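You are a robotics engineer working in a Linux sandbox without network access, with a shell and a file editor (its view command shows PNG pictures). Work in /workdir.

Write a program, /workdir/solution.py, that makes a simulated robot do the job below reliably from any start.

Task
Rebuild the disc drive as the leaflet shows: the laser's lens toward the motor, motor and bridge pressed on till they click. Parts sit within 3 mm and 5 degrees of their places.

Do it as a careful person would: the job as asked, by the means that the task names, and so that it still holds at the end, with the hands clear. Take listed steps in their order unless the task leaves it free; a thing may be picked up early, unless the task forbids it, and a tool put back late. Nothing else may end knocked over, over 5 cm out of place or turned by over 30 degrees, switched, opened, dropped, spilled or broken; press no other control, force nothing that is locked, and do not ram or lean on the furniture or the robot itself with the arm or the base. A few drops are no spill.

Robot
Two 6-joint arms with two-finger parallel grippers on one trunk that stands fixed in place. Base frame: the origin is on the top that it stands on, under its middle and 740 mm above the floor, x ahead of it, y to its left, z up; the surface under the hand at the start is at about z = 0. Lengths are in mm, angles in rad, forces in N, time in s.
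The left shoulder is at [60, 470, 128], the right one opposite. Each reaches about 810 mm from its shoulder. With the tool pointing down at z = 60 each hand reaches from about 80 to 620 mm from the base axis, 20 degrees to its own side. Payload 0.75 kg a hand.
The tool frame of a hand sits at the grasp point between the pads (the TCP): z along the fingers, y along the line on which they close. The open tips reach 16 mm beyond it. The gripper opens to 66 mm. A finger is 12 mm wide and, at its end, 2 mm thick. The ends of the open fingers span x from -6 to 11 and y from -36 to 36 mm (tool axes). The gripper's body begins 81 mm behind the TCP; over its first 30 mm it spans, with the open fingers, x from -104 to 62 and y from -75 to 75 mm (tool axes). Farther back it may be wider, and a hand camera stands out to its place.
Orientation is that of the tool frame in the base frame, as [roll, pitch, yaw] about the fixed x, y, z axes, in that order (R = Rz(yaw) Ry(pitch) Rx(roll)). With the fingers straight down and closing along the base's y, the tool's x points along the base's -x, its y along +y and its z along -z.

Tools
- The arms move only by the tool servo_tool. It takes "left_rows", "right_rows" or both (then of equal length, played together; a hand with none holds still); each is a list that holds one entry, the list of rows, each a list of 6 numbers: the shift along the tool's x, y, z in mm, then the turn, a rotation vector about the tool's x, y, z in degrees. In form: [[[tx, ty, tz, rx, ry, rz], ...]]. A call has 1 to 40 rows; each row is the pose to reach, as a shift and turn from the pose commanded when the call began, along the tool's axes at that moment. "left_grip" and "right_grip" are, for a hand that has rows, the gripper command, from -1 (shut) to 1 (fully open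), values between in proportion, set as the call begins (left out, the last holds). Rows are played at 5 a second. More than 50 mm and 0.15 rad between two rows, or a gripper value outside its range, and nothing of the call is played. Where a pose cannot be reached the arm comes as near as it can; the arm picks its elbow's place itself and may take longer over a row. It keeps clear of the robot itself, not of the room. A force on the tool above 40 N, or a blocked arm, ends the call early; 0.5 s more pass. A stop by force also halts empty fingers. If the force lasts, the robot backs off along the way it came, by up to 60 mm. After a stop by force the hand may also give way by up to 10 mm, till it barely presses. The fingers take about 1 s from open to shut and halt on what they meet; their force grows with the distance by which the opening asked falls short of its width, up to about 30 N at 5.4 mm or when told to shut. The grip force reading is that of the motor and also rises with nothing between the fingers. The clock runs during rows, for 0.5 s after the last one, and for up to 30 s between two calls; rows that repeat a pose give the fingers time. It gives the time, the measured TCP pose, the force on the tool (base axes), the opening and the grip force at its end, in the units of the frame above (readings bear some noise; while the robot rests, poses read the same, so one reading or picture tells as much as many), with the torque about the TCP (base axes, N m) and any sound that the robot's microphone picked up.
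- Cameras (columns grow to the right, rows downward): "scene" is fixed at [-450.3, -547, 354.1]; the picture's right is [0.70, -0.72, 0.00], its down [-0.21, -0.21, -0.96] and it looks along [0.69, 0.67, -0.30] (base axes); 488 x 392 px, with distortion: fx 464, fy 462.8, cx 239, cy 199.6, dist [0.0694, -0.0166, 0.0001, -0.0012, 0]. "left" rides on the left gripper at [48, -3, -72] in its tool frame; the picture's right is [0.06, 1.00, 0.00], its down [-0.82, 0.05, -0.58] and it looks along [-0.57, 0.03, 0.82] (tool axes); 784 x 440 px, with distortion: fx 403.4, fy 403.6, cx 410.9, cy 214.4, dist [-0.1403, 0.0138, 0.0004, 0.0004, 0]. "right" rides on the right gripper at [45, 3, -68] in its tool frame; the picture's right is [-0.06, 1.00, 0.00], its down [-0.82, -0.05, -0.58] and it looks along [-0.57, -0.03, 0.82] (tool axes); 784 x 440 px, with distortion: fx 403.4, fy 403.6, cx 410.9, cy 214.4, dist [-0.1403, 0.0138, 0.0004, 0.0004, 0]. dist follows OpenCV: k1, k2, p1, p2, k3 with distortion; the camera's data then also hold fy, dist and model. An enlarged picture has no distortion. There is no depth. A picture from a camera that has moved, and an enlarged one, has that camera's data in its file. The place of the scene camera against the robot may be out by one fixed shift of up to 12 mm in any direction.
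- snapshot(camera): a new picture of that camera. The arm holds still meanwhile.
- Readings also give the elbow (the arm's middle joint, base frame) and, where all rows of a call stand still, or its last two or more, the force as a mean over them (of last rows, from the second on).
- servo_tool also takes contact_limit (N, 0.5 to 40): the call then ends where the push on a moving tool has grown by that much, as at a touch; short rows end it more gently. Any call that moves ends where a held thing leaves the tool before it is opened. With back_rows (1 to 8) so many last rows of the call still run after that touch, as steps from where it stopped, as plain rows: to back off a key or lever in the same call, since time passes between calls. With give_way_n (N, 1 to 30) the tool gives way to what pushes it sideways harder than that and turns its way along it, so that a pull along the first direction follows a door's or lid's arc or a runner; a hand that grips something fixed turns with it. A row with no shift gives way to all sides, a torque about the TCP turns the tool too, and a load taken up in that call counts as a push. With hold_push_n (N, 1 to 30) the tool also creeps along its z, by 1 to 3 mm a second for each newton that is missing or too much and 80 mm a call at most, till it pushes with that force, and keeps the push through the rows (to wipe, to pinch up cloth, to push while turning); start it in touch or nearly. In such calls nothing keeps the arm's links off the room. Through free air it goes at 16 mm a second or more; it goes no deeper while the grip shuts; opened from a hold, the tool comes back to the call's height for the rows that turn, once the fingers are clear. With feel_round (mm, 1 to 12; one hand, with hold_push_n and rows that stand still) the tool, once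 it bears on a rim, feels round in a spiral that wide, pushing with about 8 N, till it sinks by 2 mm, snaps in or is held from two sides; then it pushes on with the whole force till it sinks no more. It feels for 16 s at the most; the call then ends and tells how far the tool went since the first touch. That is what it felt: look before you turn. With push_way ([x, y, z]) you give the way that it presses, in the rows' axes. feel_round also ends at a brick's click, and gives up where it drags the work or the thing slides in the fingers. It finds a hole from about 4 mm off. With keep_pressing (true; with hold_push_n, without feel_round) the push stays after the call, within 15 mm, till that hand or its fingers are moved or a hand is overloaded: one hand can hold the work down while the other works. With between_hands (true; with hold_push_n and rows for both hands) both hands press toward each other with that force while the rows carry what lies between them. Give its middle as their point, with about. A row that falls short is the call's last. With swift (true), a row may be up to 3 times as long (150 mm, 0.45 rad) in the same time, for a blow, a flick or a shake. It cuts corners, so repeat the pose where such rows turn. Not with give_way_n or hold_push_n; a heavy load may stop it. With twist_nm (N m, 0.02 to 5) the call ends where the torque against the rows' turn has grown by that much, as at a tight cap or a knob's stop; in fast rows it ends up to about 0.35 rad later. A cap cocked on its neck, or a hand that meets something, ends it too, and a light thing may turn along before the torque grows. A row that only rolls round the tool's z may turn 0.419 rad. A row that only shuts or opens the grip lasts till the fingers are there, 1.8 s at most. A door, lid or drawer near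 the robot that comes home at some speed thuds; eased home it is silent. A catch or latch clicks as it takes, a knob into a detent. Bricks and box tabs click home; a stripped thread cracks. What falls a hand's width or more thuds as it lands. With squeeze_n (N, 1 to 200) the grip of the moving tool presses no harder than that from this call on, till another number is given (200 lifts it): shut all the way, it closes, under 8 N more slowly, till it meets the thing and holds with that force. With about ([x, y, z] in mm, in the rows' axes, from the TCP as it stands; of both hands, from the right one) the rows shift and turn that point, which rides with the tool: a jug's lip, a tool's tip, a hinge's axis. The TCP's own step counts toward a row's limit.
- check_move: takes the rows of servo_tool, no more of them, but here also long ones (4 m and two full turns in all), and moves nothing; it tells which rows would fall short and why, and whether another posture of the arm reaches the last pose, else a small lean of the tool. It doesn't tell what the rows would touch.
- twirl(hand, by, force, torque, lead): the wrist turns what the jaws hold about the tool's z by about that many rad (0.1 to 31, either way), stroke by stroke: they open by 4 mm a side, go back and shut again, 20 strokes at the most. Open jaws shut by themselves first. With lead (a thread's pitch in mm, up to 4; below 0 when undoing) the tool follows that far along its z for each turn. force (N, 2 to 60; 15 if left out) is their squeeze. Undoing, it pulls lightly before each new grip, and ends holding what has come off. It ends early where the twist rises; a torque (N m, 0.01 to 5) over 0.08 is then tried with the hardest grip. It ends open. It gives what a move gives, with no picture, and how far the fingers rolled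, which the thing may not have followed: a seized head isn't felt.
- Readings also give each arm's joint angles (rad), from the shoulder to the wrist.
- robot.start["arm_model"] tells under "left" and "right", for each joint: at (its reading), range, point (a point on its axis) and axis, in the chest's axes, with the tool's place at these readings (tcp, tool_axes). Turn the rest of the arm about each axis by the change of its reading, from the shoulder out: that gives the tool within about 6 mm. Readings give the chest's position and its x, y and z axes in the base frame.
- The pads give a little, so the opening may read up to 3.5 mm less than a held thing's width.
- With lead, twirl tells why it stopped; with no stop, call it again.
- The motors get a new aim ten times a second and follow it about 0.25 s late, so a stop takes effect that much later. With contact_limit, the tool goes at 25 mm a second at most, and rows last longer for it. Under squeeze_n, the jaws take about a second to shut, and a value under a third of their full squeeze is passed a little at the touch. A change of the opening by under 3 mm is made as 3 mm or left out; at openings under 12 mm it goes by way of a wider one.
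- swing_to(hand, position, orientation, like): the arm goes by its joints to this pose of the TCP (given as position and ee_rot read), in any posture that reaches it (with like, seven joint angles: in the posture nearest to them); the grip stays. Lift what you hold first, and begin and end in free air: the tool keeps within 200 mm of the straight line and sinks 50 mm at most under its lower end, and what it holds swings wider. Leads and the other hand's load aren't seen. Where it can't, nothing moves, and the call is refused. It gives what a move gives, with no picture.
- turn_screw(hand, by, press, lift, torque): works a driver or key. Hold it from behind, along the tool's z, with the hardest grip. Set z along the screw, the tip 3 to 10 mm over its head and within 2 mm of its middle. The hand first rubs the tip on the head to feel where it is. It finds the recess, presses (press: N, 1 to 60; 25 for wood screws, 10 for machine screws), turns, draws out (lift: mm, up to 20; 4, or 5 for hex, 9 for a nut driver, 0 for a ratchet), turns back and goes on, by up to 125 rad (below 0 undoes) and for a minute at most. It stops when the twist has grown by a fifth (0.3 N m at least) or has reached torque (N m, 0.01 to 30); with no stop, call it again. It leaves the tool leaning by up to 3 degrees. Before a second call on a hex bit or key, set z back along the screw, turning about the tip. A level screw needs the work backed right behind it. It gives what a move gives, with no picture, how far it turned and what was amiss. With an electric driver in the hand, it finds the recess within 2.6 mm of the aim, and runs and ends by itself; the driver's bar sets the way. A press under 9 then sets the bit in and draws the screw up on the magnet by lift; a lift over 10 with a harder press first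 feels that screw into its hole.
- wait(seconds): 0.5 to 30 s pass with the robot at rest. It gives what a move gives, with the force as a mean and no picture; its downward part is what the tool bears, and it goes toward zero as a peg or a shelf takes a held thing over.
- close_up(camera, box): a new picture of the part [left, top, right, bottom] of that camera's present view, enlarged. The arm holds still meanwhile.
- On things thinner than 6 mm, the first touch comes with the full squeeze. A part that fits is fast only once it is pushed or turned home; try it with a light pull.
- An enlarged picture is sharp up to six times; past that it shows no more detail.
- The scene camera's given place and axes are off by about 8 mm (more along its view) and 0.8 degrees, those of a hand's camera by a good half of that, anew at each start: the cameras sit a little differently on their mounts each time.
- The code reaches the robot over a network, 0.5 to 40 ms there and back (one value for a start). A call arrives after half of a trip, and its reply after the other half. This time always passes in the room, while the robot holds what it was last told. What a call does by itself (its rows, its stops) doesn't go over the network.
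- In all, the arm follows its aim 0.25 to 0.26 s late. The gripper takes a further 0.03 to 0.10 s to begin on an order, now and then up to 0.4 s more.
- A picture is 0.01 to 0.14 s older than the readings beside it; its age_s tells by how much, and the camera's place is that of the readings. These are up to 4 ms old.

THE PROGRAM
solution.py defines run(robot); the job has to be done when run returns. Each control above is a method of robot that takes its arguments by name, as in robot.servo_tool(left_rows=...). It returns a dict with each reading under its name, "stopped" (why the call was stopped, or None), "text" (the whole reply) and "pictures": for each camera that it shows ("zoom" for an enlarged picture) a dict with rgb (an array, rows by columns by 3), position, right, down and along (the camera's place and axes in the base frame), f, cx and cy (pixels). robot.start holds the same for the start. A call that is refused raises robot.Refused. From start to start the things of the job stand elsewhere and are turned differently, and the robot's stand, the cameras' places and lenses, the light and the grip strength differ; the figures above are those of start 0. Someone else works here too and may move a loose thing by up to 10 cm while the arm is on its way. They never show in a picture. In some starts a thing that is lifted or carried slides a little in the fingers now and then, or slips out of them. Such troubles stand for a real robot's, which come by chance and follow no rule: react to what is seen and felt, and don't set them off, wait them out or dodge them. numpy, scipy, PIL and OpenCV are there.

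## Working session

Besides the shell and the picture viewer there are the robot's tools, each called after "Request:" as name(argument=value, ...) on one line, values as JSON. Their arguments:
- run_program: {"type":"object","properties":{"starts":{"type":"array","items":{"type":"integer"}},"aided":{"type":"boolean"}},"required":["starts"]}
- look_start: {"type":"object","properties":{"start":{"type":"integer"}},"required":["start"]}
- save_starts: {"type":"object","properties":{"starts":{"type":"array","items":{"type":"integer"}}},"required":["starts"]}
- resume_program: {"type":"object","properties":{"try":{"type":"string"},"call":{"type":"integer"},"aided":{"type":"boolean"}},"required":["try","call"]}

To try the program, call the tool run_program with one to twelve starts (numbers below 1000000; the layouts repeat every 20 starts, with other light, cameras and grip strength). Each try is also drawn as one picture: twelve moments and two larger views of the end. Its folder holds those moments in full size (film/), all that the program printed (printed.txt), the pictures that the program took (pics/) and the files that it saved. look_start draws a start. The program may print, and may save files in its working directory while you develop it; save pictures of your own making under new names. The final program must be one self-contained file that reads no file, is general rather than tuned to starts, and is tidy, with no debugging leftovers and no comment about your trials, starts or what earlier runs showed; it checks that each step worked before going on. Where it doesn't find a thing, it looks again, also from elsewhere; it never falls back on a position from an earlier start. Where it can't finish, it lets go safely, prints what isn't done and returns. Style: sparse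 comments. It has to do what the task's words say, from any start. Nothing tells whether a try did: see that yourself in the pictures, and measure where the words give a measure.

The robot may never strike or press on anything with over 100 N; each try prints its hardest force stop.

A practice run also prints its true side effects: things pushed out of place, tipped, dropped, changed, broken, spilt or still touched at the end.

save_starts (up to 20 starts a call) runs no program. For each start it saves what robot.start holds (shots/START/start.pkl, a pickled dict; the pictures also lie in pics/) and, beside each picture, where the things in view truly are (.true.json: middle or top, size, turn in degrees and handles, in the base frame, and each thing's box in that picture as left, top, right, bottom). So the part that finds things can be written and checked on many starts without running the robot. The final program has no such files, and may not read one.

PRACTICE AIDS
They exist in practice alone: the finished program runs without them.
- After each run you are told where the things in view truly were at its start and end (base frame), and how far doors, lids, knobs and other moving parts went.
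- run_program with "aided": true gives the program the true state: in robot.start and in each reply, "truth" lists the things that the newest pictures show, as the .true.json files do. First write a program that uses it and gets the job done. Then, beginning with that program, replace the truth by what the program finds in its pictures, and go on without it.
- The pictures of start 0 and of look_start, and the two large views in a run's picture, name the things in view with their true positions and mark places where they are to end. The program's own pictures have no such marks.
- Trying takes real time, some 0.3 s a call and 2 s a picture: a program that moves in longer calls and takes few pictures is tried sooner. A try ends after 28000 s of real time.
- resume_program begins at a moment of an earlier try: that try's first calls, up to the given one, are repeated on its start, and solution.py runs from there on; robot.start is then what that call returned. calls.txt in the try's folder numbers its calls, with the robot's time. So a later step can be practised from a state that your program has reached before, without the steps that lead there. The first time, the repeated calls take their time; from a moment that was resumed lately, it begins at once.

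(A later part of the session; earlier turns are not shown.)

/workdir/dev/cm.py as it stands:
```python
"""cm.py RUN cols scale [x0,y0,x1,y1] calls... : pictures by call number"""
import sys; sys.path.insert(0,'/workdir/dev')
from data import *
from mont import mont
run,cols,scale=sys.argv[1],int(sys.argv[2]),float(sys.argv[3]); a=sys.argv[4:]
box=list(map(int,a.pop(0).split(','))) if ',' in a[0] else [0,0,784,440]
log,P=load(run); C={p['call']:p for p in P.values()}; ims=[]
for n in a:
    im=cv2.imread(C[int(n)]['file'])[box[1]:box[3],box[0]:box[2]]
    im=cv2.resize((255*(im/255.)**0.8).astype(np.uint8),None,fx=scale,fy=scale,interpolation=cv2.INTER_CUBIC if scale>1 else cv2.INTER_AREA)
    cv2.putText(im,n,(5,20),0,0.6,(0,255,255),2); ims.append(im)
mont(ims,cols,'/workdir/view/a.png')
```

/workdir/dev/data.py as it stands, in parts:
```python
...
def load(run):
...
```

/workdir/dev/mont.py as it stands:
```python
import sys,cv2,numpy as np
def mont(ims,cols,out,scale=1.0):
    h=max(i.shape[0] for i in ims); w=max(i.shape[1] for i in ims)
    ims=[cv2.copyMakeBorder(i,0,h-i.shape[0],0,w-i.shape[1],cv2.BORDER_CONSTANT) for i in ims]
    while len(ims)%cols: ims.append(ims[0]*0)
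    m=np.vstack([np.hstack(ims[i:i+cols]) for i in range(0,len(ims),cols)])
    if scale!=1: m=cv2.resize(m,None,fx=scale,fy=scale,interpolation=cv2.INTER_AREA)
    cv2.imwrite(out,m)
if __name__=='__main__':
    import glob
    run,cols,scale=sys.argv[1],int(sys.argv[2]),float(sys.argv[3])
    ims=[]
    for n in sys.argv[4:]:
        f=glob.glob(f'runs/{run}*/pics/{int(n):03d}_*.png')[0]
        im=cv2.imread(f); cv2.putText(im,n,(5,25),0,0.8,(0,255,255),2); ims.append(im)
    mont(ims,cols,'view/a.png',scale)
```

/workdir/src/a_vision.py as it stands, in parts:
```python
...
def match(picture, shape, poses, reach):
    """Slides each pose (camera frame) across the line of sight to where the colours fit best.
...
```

Request:
run_program(starts=[1,6])

```text
start 1: the program ran to its end; ended at 766 s after 510 calls; force stops 0; side effects: none; picture: runs/013_start1/film.png
truly, at the start (base frame, mm): rubber damper middle [367.0, -207.0, 14.0], turned 81.0 degrees; rubber damper middle [112.0, -148.0, 14.0], turned -77.0 degrees; rubber damper middle [135.0, -212.0, 14.0], turned 90.0 degrees; rubber damper middle [65.0, -306.0, 6.0], turned -69.0 degrees; laser deck middle [175.0, 258.0, 22.0], turned -90.0 degrees; laser block middle [196.0, -259.0, 16.0], turned -40.0 degrees; large gear middle [272.0, -102.0, 17.0], turned -109.0 degrees; small gear middle [334.0, -279.0, 17.0], turned 86.0 degrees; disc clamp middle [217.0, -164.0, 19.0], turned 69.0 degrees; spindle motor middle [320.0, -225.0, 18.0], turned -60.0 degrees; clamp bridge middle [310.0, 248.0, 22.0], turned -90.0 degrees; drive leaflet middle [492.0, 28.0, 133.0], turned -90.0 degrees; drive chassis middle [225.0, 28.0, 34.0], turned -90.0 degrees; drive board middle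 [225.0, 28.0, 8.0], turned -90.0 degrees; yellow cloth middle [299.0, -464.0, 26.0], its own corners [[300.0, -482.0, 1.0], [291.0, -358.0, 1.0], [277.0, -543.0, 15.0], [320.0, -577.0, 1.0]], 20% lying open
truly, at the end (base frame, mm): rubber damper middle [178.0, 70.0, 17.0], turned 90.0 degrees; rubber damper middle [177.0, 30.0, 17.0], turned -112.0 degrees; laser deck middle [226.0, 51.0, 28.0], turned -90.0 degrees; laser block middle [251.0, 50.0, 34.0], turned -90.0 degrees; large gear middle [180.0, -18.0, 20.0], turned -141.0 degrees; disc clamp middle [207.0, 48.0, 58.0], turned 45.0 degrees; spindle motor middle [206.0, 51.0, 37.0], turned -29.0 degrees; clamp bridge middle [206.0, 28.0, 56.0], turned -90.0 degrees; yellow cloth middle [299.0, -464.0, 26.0], its own corners [[300.0, -482.0, 1.0], [291.0, -358.0, 1.0], [277.0, -543.0, 15.0], [320.0, -577.0, 1.0]], 20% lying open; red power plug middle [240.0, -650.0, 7.0], turned -90.0 degrees; drive leaflet middle [492.0, 28.0, 133.0], turned -90.0 degrees; drive chassis middle [226.0, 28.0, 34.0], turned -90.0 degrees; drive board middle [225.0, 28.0, 8.0], turned -90.0 degrees
.59 995 [ 0.1  0.4 -1.3]
trouble: no disc clamp was found
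437 search 144.9 left [-24.  86. 193.] ['disc clamp']
441 bench left 2.4 0.67 1824 [-0.8 -0.1  0.7]
441 search 64.9 left [-99. 211. 193.] ['disc clamp']
444 bench left 2.4 0.6 2176 [-0.6 -0.2 -0.6]
444   spot disc clamp [  0. -22.  20.] [-21.2  23.7  55.4] yaw 0.1 tilt 1.7 q 0.31 (e 0.45 c 0.48)
444 search 31.8 right [ -18. -243.  193.] ['disc clamp']
449 bench right 2.6 0.72 1355 [-0.6  0.5  0. ]
449 search 24.2 right [ -22. -318.  193.] ['disc clamp']
452 bench right 2.7 0.8 837 [-1.1  0.7 -0.3]
452   spot disc clamp [ 168. -107.   20.] [ 161.4 -112.4   18.1] yaw -175.8 tilt 53.9 q 0.31 (e 0.70 c 0.29)
452 search 14.9 left [  1. 210. 193.] ['disc clamp']
457 bench left 2.5 0.61 1627 [0.1 0.1 0.7]
457   spot disc clamp [171. -15.  20.] [171.  -16.5   4.7] yaw -179.8 tilt 53.6 q 0.41 (e 0.80 c 0.34)
457 search 15.3 left [-299.  211.  193.] ['disc clamp']
trouble: there is no free way
457 search 13.5 left [-148.  262.  193.] ['disc clamp']
460 bench left 2.5 0.58 1459 [ 0.3 -0.5  0.2]
460 search 9.9 right [-271. -319.  193.] ['disc clamp']
465 bench right 2.7 0.75 492 [ 1.7 -0.3  0.9]
465 search 4.8 right [ 158. -314.  193.] ['disc clamp']
468 bench right 3.2 0.58 1069 [ 0.8 -0.7  0.6]
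468 search 4.7 left [-23. 362. 193.] ['disc clamp']
473 bench left 2.6 0.55 1426 [-0.7 -0.1  0.6]
473   spot disc clamp [171. 177.  20.] [177.5 172.4  -2.4] yaw 179.7 tilt 51.5 q 0.40 (e 0.73 c 0.39)
473 search 4.9 left [-334.  118.  179.] ['disc clamp']
trouble: there is no free way
473 search 4.6 left [-174.  159.  193.] ['disc clamp']
476 bench left 2.5 0.65 2009 [ 1.  -0.4  0.3]
476   spot disc clamp [ 16. -11.  20.] [-25.8  25.7  60.6] yaw 6.2 tilt 1.1 q 0.32 (e 0.46 c 0.48)
476   spot disc clamp [165. 109.  20.] [164.2 106.1   9.2] yaw 177.5 tilt 43.8 q 0.31 (e 0.59 c 0.38)
476 search 2.2 left [179. 289. 193.] ['disc clamp']
479 bench left 2.7 0.51 1613 [ 0.8 -0.   1. ]
479 search 2.2 left [-248.  157.  193.] ['disc clamp']
482 bench left 2.7 0.63 1280 [ 1.7  0.1 -0.4]
482 search 1.8 right [-142. -317.  193.] ['disc clamp']
487 bench right 2.9 0.79 583 [-1.3  1.2  0.1]
487 search 1.3 right [-123. -339.  193.] ['disc clamp']
490 bench right 3.8 0.92 244 [ 0.9 -0.1 -0.8]
490 search 0.8 right [-243. -362.  193.] ['disc clamp']
trouble: there is no free way
499 search 0.8 right [-190. -320.  179.] ['disc clamp']
trouble: there is no free way
not fitted: ['disc clamp']
calls 511 pics 114 real 1810 cpu 170 began 64569

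start 6: the program ran to its end; ended at 790 s after 492 calls; force stops 0; side effects: none; picture: runs/013_start6/film.png
truly, at the start (base frame, mm): rubber damper middle [155.0, -293.0, 14.0], turned -3.0 degrees; rubber damper middle [351.0, -257.0, 14.0], turned 64.0 degrees; rubber damper middle [114.0, -202.0, 14.0], turned -77.0 degrees; rubber damper middle [80.0, -351.0, 6.0], turned 3.0 degrees; laser deck middle [175.0, 258.0, 22.0], turned -90.0 degrees; laser block middle [159.0, -253.0, 16.0], turned -118.0 degrees; large gear middle [333.0, 61.0, 17.0], turned 85.0 degrees; small gear middle [257.0, -296.0, 17.0], turned 3.0 degrees; disc clamp middle [214.0, 157.0, 19.0], turned -175.0 degrees; spindle motor middle [126.0, 174.0, 18.0], turned 37.0 degrees; clamp bridge middle [310.0, 248.0, 22.0], turned -90.0 degrees; drive chassis middle [225.0, 28.0, 34.0], turned -90.0 degrees; drive board middle [225.0, 28.0, 8.0], turned -90.0 degrees; drive leaflet middle [491.0, 41.0, 133.0], turned -90.0 degrees
truly, at the end (base frame, mm): rubber damper middle [273.0, 29.0, 17.0], turned 23.0 degrees; rubber damper middle [177.0, 70.0, 17.0], turned 67.0 degrees; rubber damper middle [273.0, 70.0, 17.0], turned -81.0 degrees; rubber damper middle [177.0, 29.0, 17.0], turned 9.0 degrees; laser deck middle [226.0, 49.0, 28.0], turned -90.0 degrees; laser block middle [251.0, 50.0, 34.0], turned -90.0 degrees; large gear middle [179.0, -18.0, 20.0], turned 112.0 degrees; small gear middle [209.0, -18.0, 20.0], turned 24.0 degrees; disc clamp middle [214.0, 157.0, 19.0], turned -175.0 degrees; spindle motor middle [206.0, 49.0, 38.0], turned 37.0 degrees; clamp bridge middle [224.0, 20.0, 46.0], turned -74.0 degrees; yellow cloth middle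 [299.0, -464.0, 26.0], its own corners [[300.0, -482.0, 1.0], [291.0, -358.0, 1.0], [277.0, -543.0, 15.0], [320.0, -577.0, 1.0]], 20% lying open; red power plug middle [240.0, -650.0, 7.0], turned -90.0 degrees; drive leaflet middle [491.0, 41.0, 133.0], turned -90.0 degrees; drive board middle [225.0, 28.0, 8.0], turned -90.0 degrees; drive chassis middle [225.0, 27.0, 34.0], turned -90.0 degrees
.4 29. ] yaw 9.1 tilt 30.8 q 0.21 (e 0.65 c 0.16) moved [ 3.9 -4.8  2.6]
460   spot bridge [-10. 159.  15.] [-94.  317.8  26.1] yaw -152.2 tilt 4.1 q 0.36 (e 0.59 c 0.36)
trouble: the bridge is not where it was seen
460 search 63.9 right [-22. -95. 199.] ['bridge']
464 bench right 2.4 0.59 2316 [-0.3  0.6  0.3]
464   spot bridge [-18.  92.  15.] [-7.2 19.8 36.6] yaw 13.7 tilt 10.2 q 0.47 (e 0.58 c 0.73)
464   spot bridge [ 17. -60.  15.] [ 7.1 -1.9 11. ] yaw 13.6 tilt 12.6 q 0.59 (e 0.78 c 0.66)
464 plan right cost 208.3 seat tool [ 4. -7. 31.] [ 0.09  0.41 -0.91] [ 0.29 -0.88 -0.37]
468 bench right 3.3 0.51 1131 [-0.   0.  -0.5]
468 inspect bridge [-9.5 41.5 33.4] yaw 14.1 tilt 13.2 q 0.22 (e 0.32 c 0.65) moved [-16.6  43.2  22.4]
trouble: the bridge is not where it was seen
468 search 51.9 right [-22. -95. 199.] ['bridge']
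472 bench right 2.4 0.59 2290 [-0.2  0.5 -0. ]
472   spot bridge [-18.  92.  15.] [-6.3 18.1 33.1] yaw -166.2 tilt 9.9 q 0.45 (e 0.56 c 0.73)
472   spot bridge [ 17. -60.  15.] [ 6.9 -2.  11.6] yaw 13.6 tilt 12.8 q 0.58 (e 0.77 c 0.66)
472 plan right cost 203.0 seat tool [ 4. -7. 32.] [ 0.09  0.41 -0.91] [ 0.29 -0.88 -0.37]
476 bench right 3.2 0.53 1114 [-0.2  0.1 -0.5]
476 inspect bridge [-9.8 34.6 39. ] yaw -167.6 tilt 5.4 q 0.33 (e 0.40 c 0.68) moved [-15.7  36.8  27.5]
trouble: the bridge is not where it was seen
476 search 52.3 right [-22. -95. 199.] ['bridge']
480 bench right 2.4 0.59 2297 [-0.3  0.3  0.2]
480   spot bridge [-18.  92.  15.] [-6.7 16.5 37.7] yaw -166.2 tilt 10.3 q 0.48 (e 0.60 c 0.73)
480   spot bridge [ 17. -60.  15.] [-1.7 -5.7 39.8] yaw 13.9 tilt 12.4 q 0.58 (e 0.66 c 0.87)
480 plan right cost 4.0 seat tool [-4. -9. 60.] [ 0.08  0.34 -0.94] [ 0.28 -0.91 -0.3 ]
484 bench right 3.1 0.63 1033 [ 0.2  0.  -0.1]
484 inspect bridge [-3.1 -6.3 40.8] yaw 15.8 tilt 12.7 q 0.41 (e 0.66 c 0.46) moved [-0.5 -0.8  0.9]
484 plan right cost 2.9 seat tool [ -2. -11.  61.] [-0.1   0.37 -0.92] [ 0.25 -0.89 -0.39]
487 bench right 3.2 0.66 1049 [-0.3 -0.4  0.1]
487 inspect bridge [ 0.1 -1.5 30.5] yaw 13.4 tilt 16.4 q 0.30 (e 0.69 c 0.24) moved [  2.3   4.6 -10.4]
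487 plan right cost 17.7 seat tool [ -1. -12.  50.] [-0.04  0.7  -0.71] [ 0.29 -0.67 -0.68]
490 bench right 3.8 0.67 934 [ 0.   0.5 -0.1]
490 inspect bridge [-14.6  54.3  39.6] yaw 15.1 tilt 8.6 q 0.25 (e 0.40 c 0.44) moved [-14.6  56.5   9.2]
trouble: the bridge is not where it was seen
not fitted: ['bridge', 'disc clamp']
calls 493 pics 124 real 1983 cpu 201 began 64569
```

```bash
cd /workdir; cat > dev/p.sh <<'E'
#!/bin/sh
# p.sh RUN from to : the notes of a run between two calls
grep -v " bench \| spot \| fingers " /workdir/runs/$1*/printed.txt | awk -v a=${2:-0} -v b=${3:-9999} '{ if ($1+0>0) n=$1+0; if (n>=a && n<=b) print }' | sed 's/  */ /g; s/\[ /[/g' | cut -c1-${4:-150}
E
chmod +x dev/p.sh; dev/p.sh 013_start1 20 400 | grep -v "plan \|known"
```

```text
26 search 58.1 right [-68. -262. 193.] ['deck', 'damper']
29 ===== damper t 65.9
33 inspect damper [-113.8 -176.4 7.7] yaw 4.1 tilt 1.4 q 0.77 (e 0.85 c 0.81) moved [-0.3 1. 0.8]
36 take miss [0.3 -0.1 0.5] None [-0.3 0.7 3. ]
37 gripped 12.2 5.4
43 in hand damper score 0.70 n 73 change [-0.6 -0.2 -0.9 0.3 1.5 -0.9] open 12.2 True
43 line up [-2.1 0. 32.1] turn 1.8
45 in hand damper score 0.69 n 73 change [0.1 -0. -0.2 0. 0.1 -0.1] open 12.2 True
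45 line up [0.2 0.1 23.4] turn 1.8
47 in hand damper score 0.71 n 73 change [0. 0. -0.1 -0. -0.2 0.2] open 12.2 True
47 lowered to 12.7 [0.1 0.4 14.5] turn 1.4 force [0.8 2.3 3.4] None 
49 in hand damper score 0.64 n 73 change [0.6 0.3 -1.3 -0.3 -1. 0.8] open 12.9 True
49 lowered to -1.5 [-0.2 -0.5 -0.2] turn 0.3 force [0.2 1.8 6.6] None 
52 verify damper [47.9 41.6 11.4] yaw -0.0 tilt 1.0 q 0.76 (e 0.90 c 0.70) off [-0.1 -0.4 0.1]
52 ===== damper t 104.7
58 inspect damper [-90.2 -241.4 8.1] yaw 0.1 tilt 0.8 q 0.76 (e 0.85 c 0.81) moved [0.1 1.6 2. ]
61 take miss [1. -0.7 -1. ] None [0.8 0.2 3.1]
62 gripped 13.3 3.7
66 in hand damper score 0.67 n 77 change [-0.4 -0.1 -1.2 -0.2 1.5 -0.1] open 13.3 True
66 line up [-0.7 -1.4 29.1] turn 2.0
70 in hand damper score 0.66 n 77 change [0. 0. -0. -0. 0. 0.1] open 13.3 True
70 line up [-1.1 0.4 26. ] turn 1.1
74 in hand damper score 0.65 n 77 change [0. 0. -0. -0.2 0. 0.1] open 13.3 True
74 line up [0.4 0.4 24.8] turn 1.0
76 in hand damper score 0.70 n 78 change [0.4 0. -0.9 0.3 -0.4 -0.1] open 13.7 True
76 lowered to 12.7 [-0.4 -0.2 13.7] turn 0.7 force [0.1 2.5 2.4] None 
78 in hand damper score 0.64 n 78 change [-0.1 0. 0. 0.3 -0.7 0.1] open 13.7 True
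78 lowered to -1.5 [0.1 -0.1 -0.3] turn 0.2 force [1. 4.1 9.5] None 
81 verify damper [-48.2 41.8 11.5] yaw -0.0 tilt 1.2 q 0.74 (e 0.90 c 0.67) off [-0.2 -0.2 0.2]
81 ===== damper t 144.9
85 inspect damper [142.4 -234.6 9. ] yaw -1.3 tilt 1.0 q 0.75 (e 0.83 c 0.81) moved [-2.3 2.6 2.4]
88 take miss [0.4 -0.2 0. ] None [0.4 0.2 2.5]
89 gripped 12.9 3.8
93 in hand damper score 0.70 n 71 change [-0.6 -0.3 -1.6 1. 1.5 -0.1] open 12.9 True
93 line up [1. -2.9 30. ] turn 2.3
97 in hand damper score 0.68 n 71 change [0. -0.1 -0.1 0.3 -0.1 -0. ] open 12.9 True
97 line up [-0.5 0. 26.1] turn 1.4
99 in hand damper score 0.75 n 74 change [0.3 0.2 -0.7 -0.9 -0.4 0.2] open 13.3 True
99 lowered to 12.7 [-0.7 -0.3 13.2] turn 0.8 force [0.8 1.2 2.5] None 
101 in hand damper score 0.65 n 73 change [0. -0. -0.2 0.4 -0.8 -0.1] open 13.3 True
101 lowered to -1.5 [-0.5 0.2 0.4] turn 0.3 force [1.1 1.5 7.3] None 
104 verify damper [47.7 2.4 11.4] yaw 0.0 tilt 0.6 q 0.78 (e 0.93 c 0.70) off [-0.3 0.4 0.1]
104 ===== damper t 177.8
110 inspect damper [-160.3 -333.9 1.6] yaw -0.8 tilt 1.0 q 0.62 (e 0.73 c 0.70) moved [-2.4 -1.1 -4.9]
113 inspect damper [-159.2 -335.6 2.6] yaw -13.1 tilt 3.9 q 0.57 (e 0.66 c 0.73) moved [0.6 -1.6 1. ]
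116 inspect damper [-159.8 -333.1 3.8] yaw 67.3 tilt 6.8 q 0.62 (e 0.76 c 0.69) moved [-0.5 1.7 1.1]
119 inspect damper [-160.5 -334.3 3.2] yaw 132.4 tilt 3.2 q 0.59 (e 0.71 c 0.71) moved [-0.2 -0.8 -0.5]
122 take miss [1.7 0.5 3.6] stopped in row 7 (right hand): the force on the tool changed by as much as was asked; the commanded pose now lies on the r
123 gripped 11.8 6.0
127 stopped stopped in row 8 (right hand): the held thing left the tool; the commanded pose is now the measured one
trouble: the damper left the fingers
129 search 82.6 right [-145. -294. 193.] ['deck', 'damper']
137 inspect damper [-183.6 -310.9 1.4] yaw 0.1 tilt 0.9 q 0.71 (e 0.82 c 0.75) moved [0.7 -0.3 1. ]
140 take miss [1.1 -0.7 -0.3] None [-0.5 1.4 3.2]
141 gripped 11.8 6.9
145 in hand damper score 0.54 n 72 change [-1. -0.3 0.5 1.3 1.1 0.1] open 11.8 True
145 line up [0.3 0.2 31.5] turn 1.4
147 in hand damper score 0.63 n 72 change [-0.2 -0. 0.3 -0.4 0.2 0.3] open 11.8 True
147 line up [-0.4 -0.3 23.3] turn 1.6
149 in hand damper score 0.63 n 71 change [-0. 0. -0.1 0.5 -0.7 0.5] open 11.8 True
149 lowered to 12.7 [-0.2 0.8 14.4] turn 0.9 force [1.4 1. 3. ] None 
151 in hand damper score 0.72 n 71 change [0.8 0.2 -1.7 -0.9 -0.7 -0.1] open 12.5 True
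151 lowered to -1.5 [-0.4 -0.5 0. ] turn 0.4 force [-0.6 -5.5 4.3] None 
154 verify damper [-48.4 1.4 11.5] yaw -0.0 tilt 1.0 q 0.77 (e 0.94 c 0.67) off [-0.4 -0.6 0.2]
154 ===== small gear t 272.2
158 inspect small gear [108.3 -307.6 10.7] yaw 12.5 tilt 0.4 q 0.73 (e 0.82 c 0.79) moved [-3.1 4. 5.3]
161 take miss [-0.5 -0.6 -0.3] None [1.5 1.2 3. ]
162 gripped 12.5 32.5
168 in hand small gear score 0.80 n 85 change [-0.4 0. -0. -0.5 0.2 -1.2] open 12.5 True
168 line up [1.6 1.3 26.9] turn 0.4
172 in hand small gear score 0.77 n 86 change [0. 0.1 -0.1 -0.1 -0.2 -20.1] open 12.5 True
172 line up [-0.6 -0.7 17.2] turn 0.5
174 in hand small gear score 0.76 n 86 change [-0. -0. 0. 0.1 -0.1 -0. ] open 12.5 True
174 line up [-0.3 0.2 17.6] turn 0.4
176 in hand small gear score 0.74 n 85 change [-0. -0.1 0. 0.4 0.1 0.1] open 12.5 True
176 lowered to 6 [-0.3 0.6 6. ] turn 0.5 force [0.5 0.8 2.8] None 
178 in hand small gear score 0.79 n 87 change [0.1 0.1 -0. -0.6 0.4 -20.5] open 12.2 True
178 lowered to -1.5 [-0.3 0.6 0.1] turn 0.3 force [1.6 1.1 10. ] None 
181 verify small gear [-15.9 -45.6 11.4] yaw 6.3 tilt 0.6 q 0.67 (e 0.75 c 0.80) off [-0.4 0.4 0.1]
181 ===== large gear t 307.0
185 inspect large gear [46.8 -130.3 9.5] yaw 2.7 tilt 0.5 q 0.67 (e 0.85 c 0.63) moved [0.7 -0.7 -0.9]
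188 take miss [0.2 -0.4 -0.7] None [1.3 1. 3.1]
189 gripped 12.5 32.7
194 in hand large gear score 0.86 n 154 change [-0.4 0. 0.2 0.1 0.3 -0.2] open 12.5 True
194 line up [-0.3 0. 25.7] turn 0.3
197 in hand large gear score 0.89 n 154 change [-0. -0. 0. 0. -0. -0.] open 12.5 True
197 line up [0.2 -0.4 17.3] turn 0.5
199 in hand large gear score 0.93 n 154 change [-0. -0. -0. 0. -0. -0.] open 12.5 True
199 lowered to 6 [-0.2 -0.1 5.2] turn 0.4 force [-0.3 0.6 3.2] None 
201 in hand large gear score 0.89 n 154 change [-0. -0.1 0. 0.1 -0.1 0.1] open 12.5 True
201 lowered to -1.5 [-0.1 0.1 -0.1] turn 0.3 force [0.7 0.5 8.5] None 
204 verify large gear [-46.1 -45.8 11.5] yaw 6.1 tilt 0.3 q 0.47 (e 0.90 c 0.26) off [-0.1 0.2 0.2]
204 ===== deck t 336.1
210 inspect deck [-49.6 229.4 17.4] yaw -0.4 tilt 1.1 q 0.64 (e 0.91 c 0.50) moved [0.7 -1.9 0.9]
213 inspect deck [-50. 229.2 17.4] yaw -0.1 tilt 0.9 q 0.68 (e 0.92 c 0.55) moved [-0.4 -0.1 0. ]
216 take miss [0.1 -0.1 0.5] None [1.1 -0.7 2.4]
217 gripped 55.5 32.4
221 stopped stopped in row 6 (left hand): the held thing left the tool; the commanded pose is now the measured one
trouble: the deck left the fingers
223 search 83.8 left [-99. 286. 193.] ['deck']
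229 inspect deck [-51.7 231.3 17.4] yaw -0.2 tilt 0.9 q 0.67 (e 0.89 c 0.58) moved [0.2 -1.2 0.8]
232 take miss [1.1 0.3 -0.1] None [1.6 -0.3 3.1]
233 gripped 55.5 31.6
238 in hand deck score 0.88 n 597 change [-0.3 0. -0. 0.1 -0. -0.2] open 55.5 True
238 line up [2.2 2.6 19.1] turn 0.7
241 in hand deck score 0.84 n 598 change [-0. 0. -0. -0.2 -0.2 -0. ] open 55.5 True
241 line up [-0.5 0.1 12.7] turn 0.3
243 in hand deck score 0.88 n 598 change [0. -0. -0. 0.3 -0.1 0. ] open 55.5 True
243 lowered to -1.5 [0.5 -0.3 -0.1] turn 0.3 force [-0.3 -1.5 7.3] None 
246 verify deck [0.4 21.7 23. ] yaw -0.2 tilt 0.1 q 0.53 (e 0.95 c 0.32) off [0.4 -0.3 -0.2]
246 ===== motor t 402.5
252 inspect motor [95.7 -253.3 8.1] yaw -0.2 tilt 1.0 q 0.65 (e 0.77 c 0.72) moved [-0.9 2.7 1.7]
255 take miss [-0.7 1.3 1.2] None [1.7 0.6 3.1]
256 gripped 25.1 32.0
261 in hand motor score 0.58 n 186 change [-0.9 -0. -0.9 0.1 -0.3 -0.1] open 25.1 True
261 line up [0.6 1.3 20. ] turn 0.7
264 in hand motor score 0.54 n 185 change [0.2 -0. -0.5 0.1 0. 0.1] open 25.1 True
264 line up [0.2 -0.5 8.2] turn 0.8
266 in hand motor score 0.57 n 187 change [0.3 0.1 0.1 -0.2 1.4 0.1] open 25.1 True
266 lowered to -1.5 [0.2 -0.1 1.5] turn 0.5 force [3. 5.5 11.2] None 
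267 press [0.2 0.5 0.3] [1.1 2.8 12.4] None 
268 press [0.3 0.7 0.2] [0.9 0.2 15.6] None 
269 press [0.5 1.1 -0. ] [0. -0.8 17.1] None 
270 press [0.6 0.8 -1.3] [-0.5 -2. 18.2] None 
271 press [0.8 1.1 -1.8] [-0.2 -1.7 19.3] None 
272 press [0.9 1.4 -1.9] [-1.1 -3.4 22.8] None 
273 press [1. 2. -2.6] [-1.3 -6.5 23.6] None 
274 press [1.3 2.7 -3.9] [-0.9 -5.5 23. ] None 
275 press [1.5 3.5 -5.8] [-1.3 -5.4 22.6] None 
279 verify motor [-20.1 22.3 26.6] yaw -0.3 tilt 1.4 q 0.28 (e 0.56 c 0.25) off [-0.1 0.3 -0.3]
279 ===== laser block t 446.8
284 inspect laser block [-28.9 -286.7 8.2] yaw 49.8 tilt 1.1 q 0.74 (e 0.86 c 0.73) moved [0.3 5.8 4. ]
287 take miss [0. -0.4 1. ] None [1.4 0.3 2.8]
288 gripped 30.8 32.2
294 in hand laser block score 0.81 n 226 change [-0.1 -0.1 -2. 0.3 -0.3 0.2] open 30.8 True
294 line up [0.6 -1. 18.5] turn 0.5
298 in hand laser block score 0.81 n 224 change [0.1 0.5 -0.2 -1.5 0.2 -0.7] open 30.8 True
298 line up [0.5 0.3 8.1] turn 1.7
300 in hand laser block score 0.79 n 224 change [-0.4 -0.2 0.5 0.7 -0.6 0.4] open 30.8 True
300 lowered to -1.5 [1.1 0.8 -0. ] turn 1.2 force [2. 5.7 10.1] None 
303 verify laser block [26.7 21.9 24.7] yaw -0.0 tilt 2.1 q 0.57 (e 0.79 c 0.52) off [1.7 -0.1 -2.2]
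303 ===== bridge t 477.4
309 inspect bridge [85.5 220.5 17.7] yaw -0.1 tilt 3.5 q 0.57 (e 0.81 c 0.49) moved [-0.9 -0.8 1.9]
trouble: there is no free way
trouble: there is no free way
330 inspect bridge [84.7 220.7 17.2] yaw 0.0 tilt 0.4 q 0.67 (e 0.87 c 0.58) moved [-0.4 0.2 -0.5]
333 take miss [0.8 -0.3 0.2] None [1.4 -2. 2.4]
334 gripped 39.1 32.1
340 in hand bridge score 0.78 n 482 change [-0.4 0.1 0.1 -0.6 0. -0.1] open 39.1 True
340 line up [-0.9 -1.2 20.2] turn 1.1
343 in hand bridge score 0.79 n 481 change [0.1 0. 0.1 -0.1 -0.1 0. ] open 39.1 True
343 line up [-1.1 0.7 12.5] turn 0.2
345 in hand bridge score 0.79 n 483 change [0. -0. -0. 0. 0. -0.] open 39.1 True
345 line up [-0.5 0.8 13.2] turn 0.1
347 in hand bridge score 0.77 n 481 change [0.1 -0. -0.1 -0.1 -0. -0. ] open 39.1 True
347 lowered to -1.5 [-0.6 0.4 1.4] turn 0.3 force [-0.5 -2.7 9.2] None 
348 press [1.2 -1. -0.2] [0.5 -2.1 15.1] None 
349 press [1.2 -1.3 -0.2] [-0.3 -0.8 17. ] None 
350 press [1.2 -1.3 -0.3] [-0.6 -1.7 19.7] None 
351 press [1.1 -0.7 -1.2] [-1.7 2.2 23.3] None 
352 press [1.2 -0.8 -1.2] [-2.7 3.2 26.1] None 
353 press [1.2 -1. -1.2] [-1.9 5.5 28.8] None 
354 press [1.2 -1.1 -1.2] [-2.5 3.5 31.1] None 
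355 press [1.3 -1.2 -1.3] [-3.2 4.1 32.7] None 
356 press [1.1 -1.4 -1.2] [-2.4 5.2 34.7] None 
360 verify bridge [-21.7 0.2 51.6] yaw 0.5 tilt 4.1 q 0.60 (e 0.83 c 0.52) off [-1.7 0.2 1.6]
360 ===== disc clamp t 537.4
trouble: there is no free way
364 inspect disc clamp [-7.4 -193.8 8.1] yaw -7.2 tilt 1.0 q 0.41 (e 0.63 c 0.43) moved [0.7 0.4 0.6]
367 inspect disc clamp [-6.5 -195.9 7.1] yaw -3.2 tilt 2.3 q 0.53 (e 0.73 c 0.54) moved [0.7 -1.9 -1.1]
370 take miss [0.4 -0.1 -0.5] None [-1.3 7.5 0.1]
371 gripped 16.3 32.3
376 in hand disc clamp score 0.27 n 150 change [-18.8 0.8 -1.3 -3.4 -32.3 -4. ] open 16.3 True
376 line up [-1.3 3. 15.3] turn 0.2
379 in hand disc clamp score 0.29 n 149 change [-16.3 0.5 -5. -1. -34.7 -3.4] open 16.3 True
379 line up [-0.5 -0. 9.8] turn 0.4
381 in hand disc clamp score 0.24 n 141 change [-18.1 -1.1 -4.3 1.3 -31.2 1.5] open 16.3 True
381 lowered to -1.5 [-0.4 -0.5 2.8] turn 0.8 force [-2.7 3.8 13.6] None 
383 in hand disc clamp score 0.32 n 150 change [-17.4 0.6 -3.5 -1.6 -34.7 -5.7] open 16.3 True
383 line up [0.3 2.1 12. ] turn 0.7
385 in hand disc clamp score 0.32 n 149 change [-17.7 0.8 -2.9 -2.6 -34.6 -2.4] open 16.3 True
385 line up [-1.4 0.2 10.6] turn 0.8
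388 in hand disc clamp score 0.31 n 147 change [-17.7 0.7 -2.9 -0.4 -34.5 -1.5] open 16.3 True
388 line up [-0.6 -0.3 9.4] turn 1.0
390 in hand disc clamp score 0.24 n 140 change [-18.1 -1.3 -4.7 5.2 -32.1 5.9] open 16.3 True
390 lowered to -1.5 [-0.5 -0.1 1.8] turn 1.1 force [-2.6 3.7 10.1] None 
393 verify disc clamp [-17.8 19.1 52.7] yaw -31.1 tilt 11.9 q 0.21 (e 0.43 c 0.33) off [2.2 -2.9 2.5]
394 inspect disc clamp [-20.7 21.4 55.2] yaw -2.7 tilt 0.6 q 0.25 (e 0.45 c 0.31) moved [-0.2 -0.7 3.1]
trouble: the disc clamp does not sit right
394 search 46.8 left [-99. 161. 193.] ['disc clamp']
398 search 15.2 left [-24. 86. 193.] ['disc clamp']
```

```bash
cd /workdir; python3 - <<'E'
import pickle,re
for r in('013_start1','013_start6'):
    log=pickle.load(open(f'runs/{r}/log.pkl','rb'))
    for i,(n,kw,rep) in enumerate(log):
        if n!='servo_tool': continue
        L=[l[:200] for l in rep.get('text','').splitlines() if not re.match(r'\s*(left|right|chest|time)[_ ]',l) and 'so far' not in l]
        if L: print(r,i,L,[k for k in rep if not re.match('left|right|chest|time|stopped|text|pict',k)])
E
dev/p.sh 013_start6 20 460 | grep -v "plan \|known\|in hand\|line up\|gripped\|lowered to [16]\|inspect"
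```

```text
013_start1 122 ["stopped in row 7 (right hand): the force on the tool changed by as much as was asked; the commanded pose now lies on the row's line, as far along as the tool got"] []
013_start1 127 ['stopped in row 8 (right hand): the held thing left the tool; the commanded pose is now the measured one'] []
013_start1 221 ['stopped in row 6 (left hand): the held thing left the tool; the commanded pose is now the measured one'] []
013_start1 270 ['heard: snap'] ['heard']
013_start1 351 ['heard: snap'] ['heard']
013_start6 304 ['heard: snap'] ['heard']
013_start6 308 ['heard: pop'] ['heard']
013_start6 385 ["stopped in row 7 (left hand): the force on the tool changed by as much as was asked; the commanded pose now lies on the row's line, as far along as the tool got"] []
013_start6 400 ["stopped in row 8 (left hand): the force on the tool changed by as much as was asked; the commanded pose now lies on the row's line, as far along as the tool got"] []
25 search 65.5 right [-194. -320. 199.] ['deck', 'small gear']
28 ===== damper t 66.8
35 take miss [-1.1 0.7 0.5] None [0.5 0.1 2.5]
58 lowered to -1.5 [0.2 0.5 -0.3] turn 0.8 force [-1.2 -2.6 7.8] None 
61 verify damper [48.2 42.6 11.1] yaw 0.0 tilt 1.1 q 0.74 (e 0.92 c 0.65) off [0.2 0.6 -0.2]
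61 ===== damper t 112.0
68 take miss [-1.1 -2.3 -2.5] None [-3.5 -3. 0.4]
93 lowered to -1.5 [-0. 0.7 -0.1] turn 2.1 force [0.7 3.1 8.2] None 
96 verify damper [-48.1 42.6 11.4] yaw -0.0 tilt 1.3 q 0.79 (e 0.93 c 0.73) off [-0.1 0.6 0.1]
96 ===== damper t 162.4
105 take miss [0.8 -0.5 -0.1] None [0. 0.5 3.3]
124 lowered to -1.5 [0.1 0.7 -0.3] turn 0.2 force [-0.3 -1.3 7.8] None 
127 verify damper [48. 2.5 11.8] yaw 0.0 tilt 0.9 q 0.76 (e 0.92 c 0.69) off [0. 0.5 0.5]
127 ===== damper t 206.0
136 take miss [1.3 -0.1 -0.7] None [0.2 1.7 0.2]
trouble: the damper has shifted in the fingers
168 take miss [-0.6 0.2 0.3] None [0.6 0.1 3.1]
182 lowered to -1.5 [-0. 0. -0.7] turn 1.0 force [0.1 -0.4 6.7] None 
185 verify damper [-48.1 1.9 10.8] yaw -0.0 tilt 1.0 q 0.75 (e 0.92 c 0.67) off [-0.1 -0.1 -0.5]
185 ===== small gear t 285.4
193 take miss [-0.1 0.6 -0.3] None [0.9 0.6 2.9]
211 lowered to -1.5 [-0.3 0.4 0.1] turn 0.5 force [1. 1.2 8. ] None 
214 verify small gear [-15.9 -45.6 11.8] yaw 10.8 tilt 0.4 q 0.70 (e 0.77 c 0.81) off [-0.4 0.4 0.5]
214 ===== large gear t 323.9
221 take miss [2.8 2.4 4.5] None [0.5 1.7 1.4]
229 take miss [0.3 -0.6 -0.2] None [-4.5 -8.7 1. ]
245 lowered to -1.5 [0.1 -0.4 1.3] turn 2.7 force [0.4 -6.4 12. ] None 
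248 verify large gear [-45.9 -46.1 11.9] yaw 8.0 tilt 0.1 q 0.28 (e 0.81 c 0.12) off [0.1 -0.1 0.6]
248 ===== deck t 369.2
260 take miss [-0.5 -0.1 1.1] None [2. -0.3 2.8]
276 lowered to -1.5 [0.4 -0.2 0.6] turn 0.3 force [1.2 -1.4 2. ] None 
279 verify deck [0.3 21.9 23.1] yaw 0.0 tilt 0.3 q 0.49 (e 0.96 c 0.26) off [0.3 -0.1 -0.1]
279 ===== motor t 418.2
288 take miss [-1.4 0.1 -1.6] None [0.7 0.2 2.6]
301 lowered to -1.5 [0.6 -0.8 1.2] turn 1.1 force [-0.2 -2. 9.9] None 
302 press [-1. 0.6 0.1] [0.3 -0.8 14.2] None 
303 press [-0.9 0.3 -0. ] [-1.1 2.5 19.1] None 
304 press [-0.9 0.5 -1.5] [-2.3 5. 21.3] None 
305 press [-0.8 0.3 -1.6] [-3.5 7.4 22.9] None 
306 press [-0.9 -0.7 -3. ] [-1.9 4.6 22.1] None 
307 press [-0.8 -1. -3.4] [-2.5 7.8 24.6] None 
308 press [-0.6 -1.3 -3.9] [-2.9 7.8 25.8] None 
309 press [-0.3 -1.6 -4. ] [-3.4 8.2 32.9] None 
310 press [-0.3 -1.7 -4. ] [-2.6 9.4 35.6] None 
314 verify motor [-19.7 22. 28. ] yaw 0.1 tilt 2.3 q 0.31 (e 0.59 c 0.27) off [0.3 0. 1. ]
314 ===== laser block t 461.4
323 take miss [-1. 0. 0.8] None [0.5 0.8 2.1]
337 lowered to -1.5 [0.6 0.1 3.9] turn 0.8 force [1.3 2.2 12.8] None 
344 lowered to -1.5 [0.5 0.1 1. ] turn 1.3 force [2.7 6.1 9.6] None 
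347 verify laser block [26. 23. 25.1] yaw 0.5 tilt 2.3 q 0.61 (e 0.86 c 0.50) off [1. 1. -1.8]
347 ===== bridge t 504.6
359 take miss [-0.2 -0.1 -0.7] None [0.9 -0.2 2.2]
386 lowered to -1.5 [1.6 -0.4 10.6] turn 0.3 force [-2.1 3.8 -1.1] stopped in row 7 (left hand): the force on the tool changed by as much as was asked
401 lowered to -1.5 [1.8 -2.3 10.7] turn 0.1 force [-0.8 3.8 -1.4] stopped in row 8 (left hand): the force on the tool changed by as much as was asked
409 lowered to -1.5 [2.8 -2.4 10.5] turn 0.4 force [0.7 1.3 19. ] None 
423 lowered to -1.5 [2.1 -2.5 10.8] turn 0.8 force [1.7 0.5 19.3] None 
trouble: the bridge would not go in
426 search 84.0 left [-30. 94. 199.] ['bridge']
trouble: the bridge is not where it was seen
444 search 45.7 right [-22. -95. 199.] ['bridge']
trouble: the bridge is not where it was seen
452 search 54.1 right [-22. -95. 199.] ['bridge']
trouble: the bridge is not where it was seen
460 search 63.9 right [-22. -95. 199.] ['bridge']
```

View /workdir/runs/013_start1/film.png

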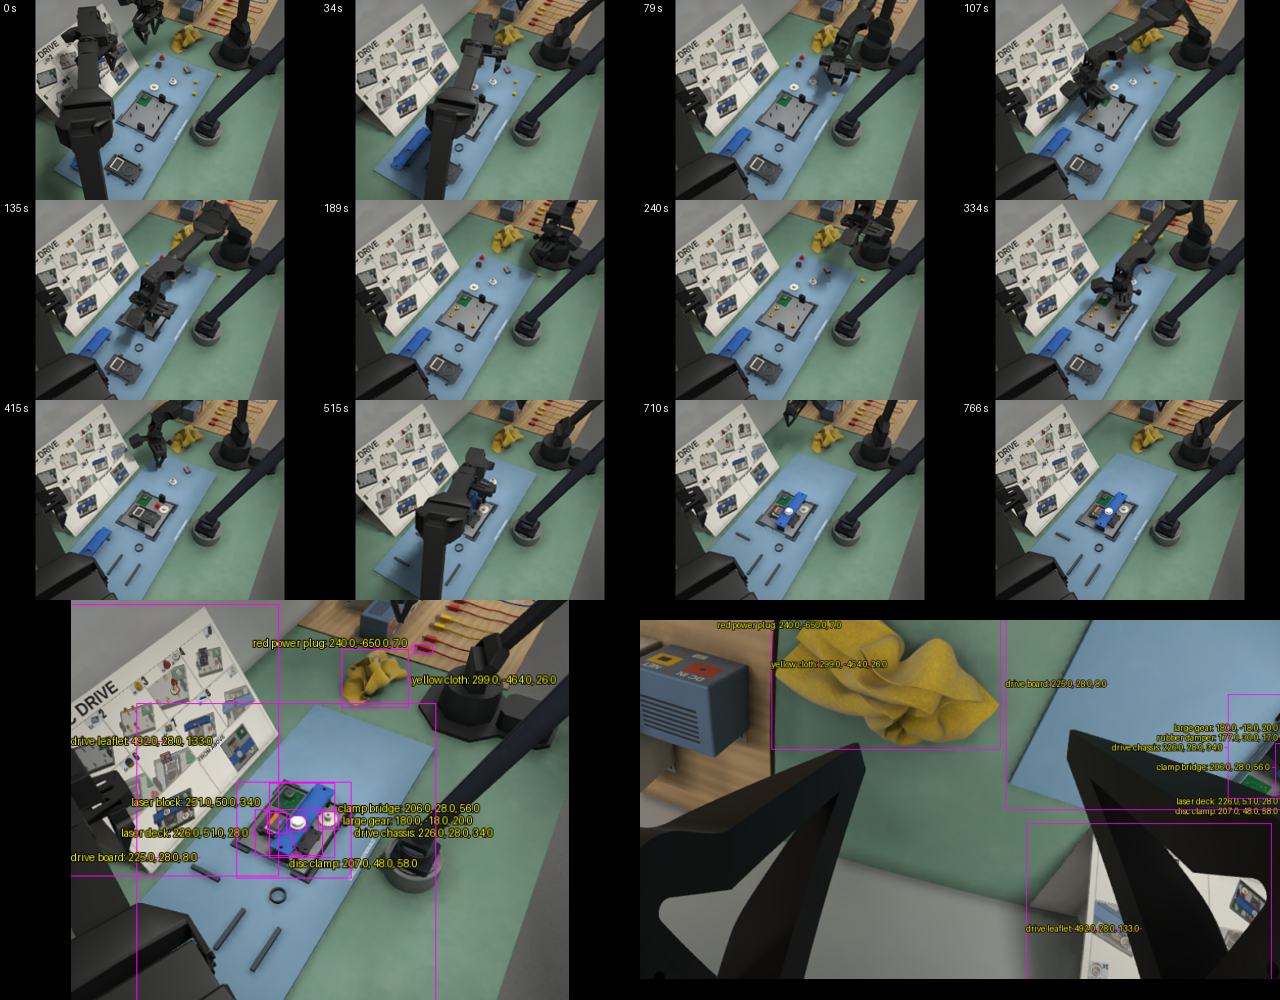

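```bash
cd /workdir; dev/p.sh 013_start6 347 425 130| grep -v "in hand"; python3 dev/cm.py 013_start6 2 0.9 354 368 386 409; cp view/a.png view/b.png; python3 dev/cm.py 013_start1 3 1.7 250,0,570,260 367 376 390 393 360 347
```

```text
347 verify laser block [26. 23. 25.1] yaw 0.5 tilt 2.3 q 0.61 (e 0.86 c 0.50) off [1. 1. -1.8]
347 ===== bridge t 504.6
347 plan left cost 9.0 rest tool [80. 221. 42.] [0.03 -0.59 -0.81] [0.04 0.81 -0.59]
353 inspect bridge [84.6 222.1 18. ] yaw 0.0 tilt 0.6 q 0.40 (e 0.86 c 0.21) moved [4.2 8.4 -2.8]
353 plan left cost 0.5 seat tool [85. 219. 35.] [-0.01 0. -1. ] [0. 1. 0.]
356 inspect bridge [84.1 223.5 18.7] yaw 0.0 tilt 6.0 q 0.53 (e 0.80 c 0.45) moved [-0. 1.4 0.7]
356 plan left cost 0.4 seat tool [86. 221. 36.] [-0.1 -0. -0.99] [-0. 1. -0.]
359 take miss [-0.2 -0.1 -0.7] None [0.9 -0.2 2.2]
360 gripped 39.4 33.4
366 line up [-0.6 1.1 18.8] turn 5.7
370 line up [3.3 1.6 14.3] turn 4.7
372 line up [1.1 -1.1 12.6] turn 0.5
376 line up [2.1 -1.6 11.9] turn 0.3
379 line up [1.3 -1.2 11.3] turn 0.3
381 line up [0.7 -1.4 13.1] turn 0.4
386 lowered to -1.5 [1.6 -0.4 10.6] turn 0.3 force [-2.1 3.8 -1.1] stopped in row 7 (left hand): the force on the tool changed by 
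388 line up [2.8 -5.8 26. ] turn 1.2
392 line up [1.6 0. 13.7] turn 0.7
395 line up [0.7 -1.5 13.5] turn 0.4
399 line up [0.3 -0.9 13.6] turn 0.2
401 lowered to -1.5 [1.8 -2.3 10.7] turn 0.1 force [-0.8 3.8 -1.4] stopped in row 8 (left hand): the force on the tool changed by 
403 line up [3.9 -2.2 17.4] turn 0.5
407 line up [0.7 0. 12.3] turn 0.4
409 lowered to -1.5 [2.8 -2.4 10.5] turn 0.4 force [0.7 1.3 19. ] None 
411 line up [5.4 -4.4 17.9] turn 0.9
414 line up [1.4 -0.9 12.7] turn 0.3
416 line up [1.2 -0.9 11.1] turn 0.2
419 line up [0.8 -0.8 13.5] turn 0.4
421 line up [0.5 -0.8 12.7] turn 0.3
423 lowered to -1.5 [2.1 -2.5 10.8] turn 0.8 force [1.7 0.5 19.3] None 
trouble: the bridge would not go inTraceback (most recent call last):
  File "/workdir/dev/cm.py", line 9, in <module>
    im=cv2.imread(C[int(n)]['file'])[box[1]:box[3],box[0]:box[2]]
                  ~^^^^^^^^
KeyError: 354
```

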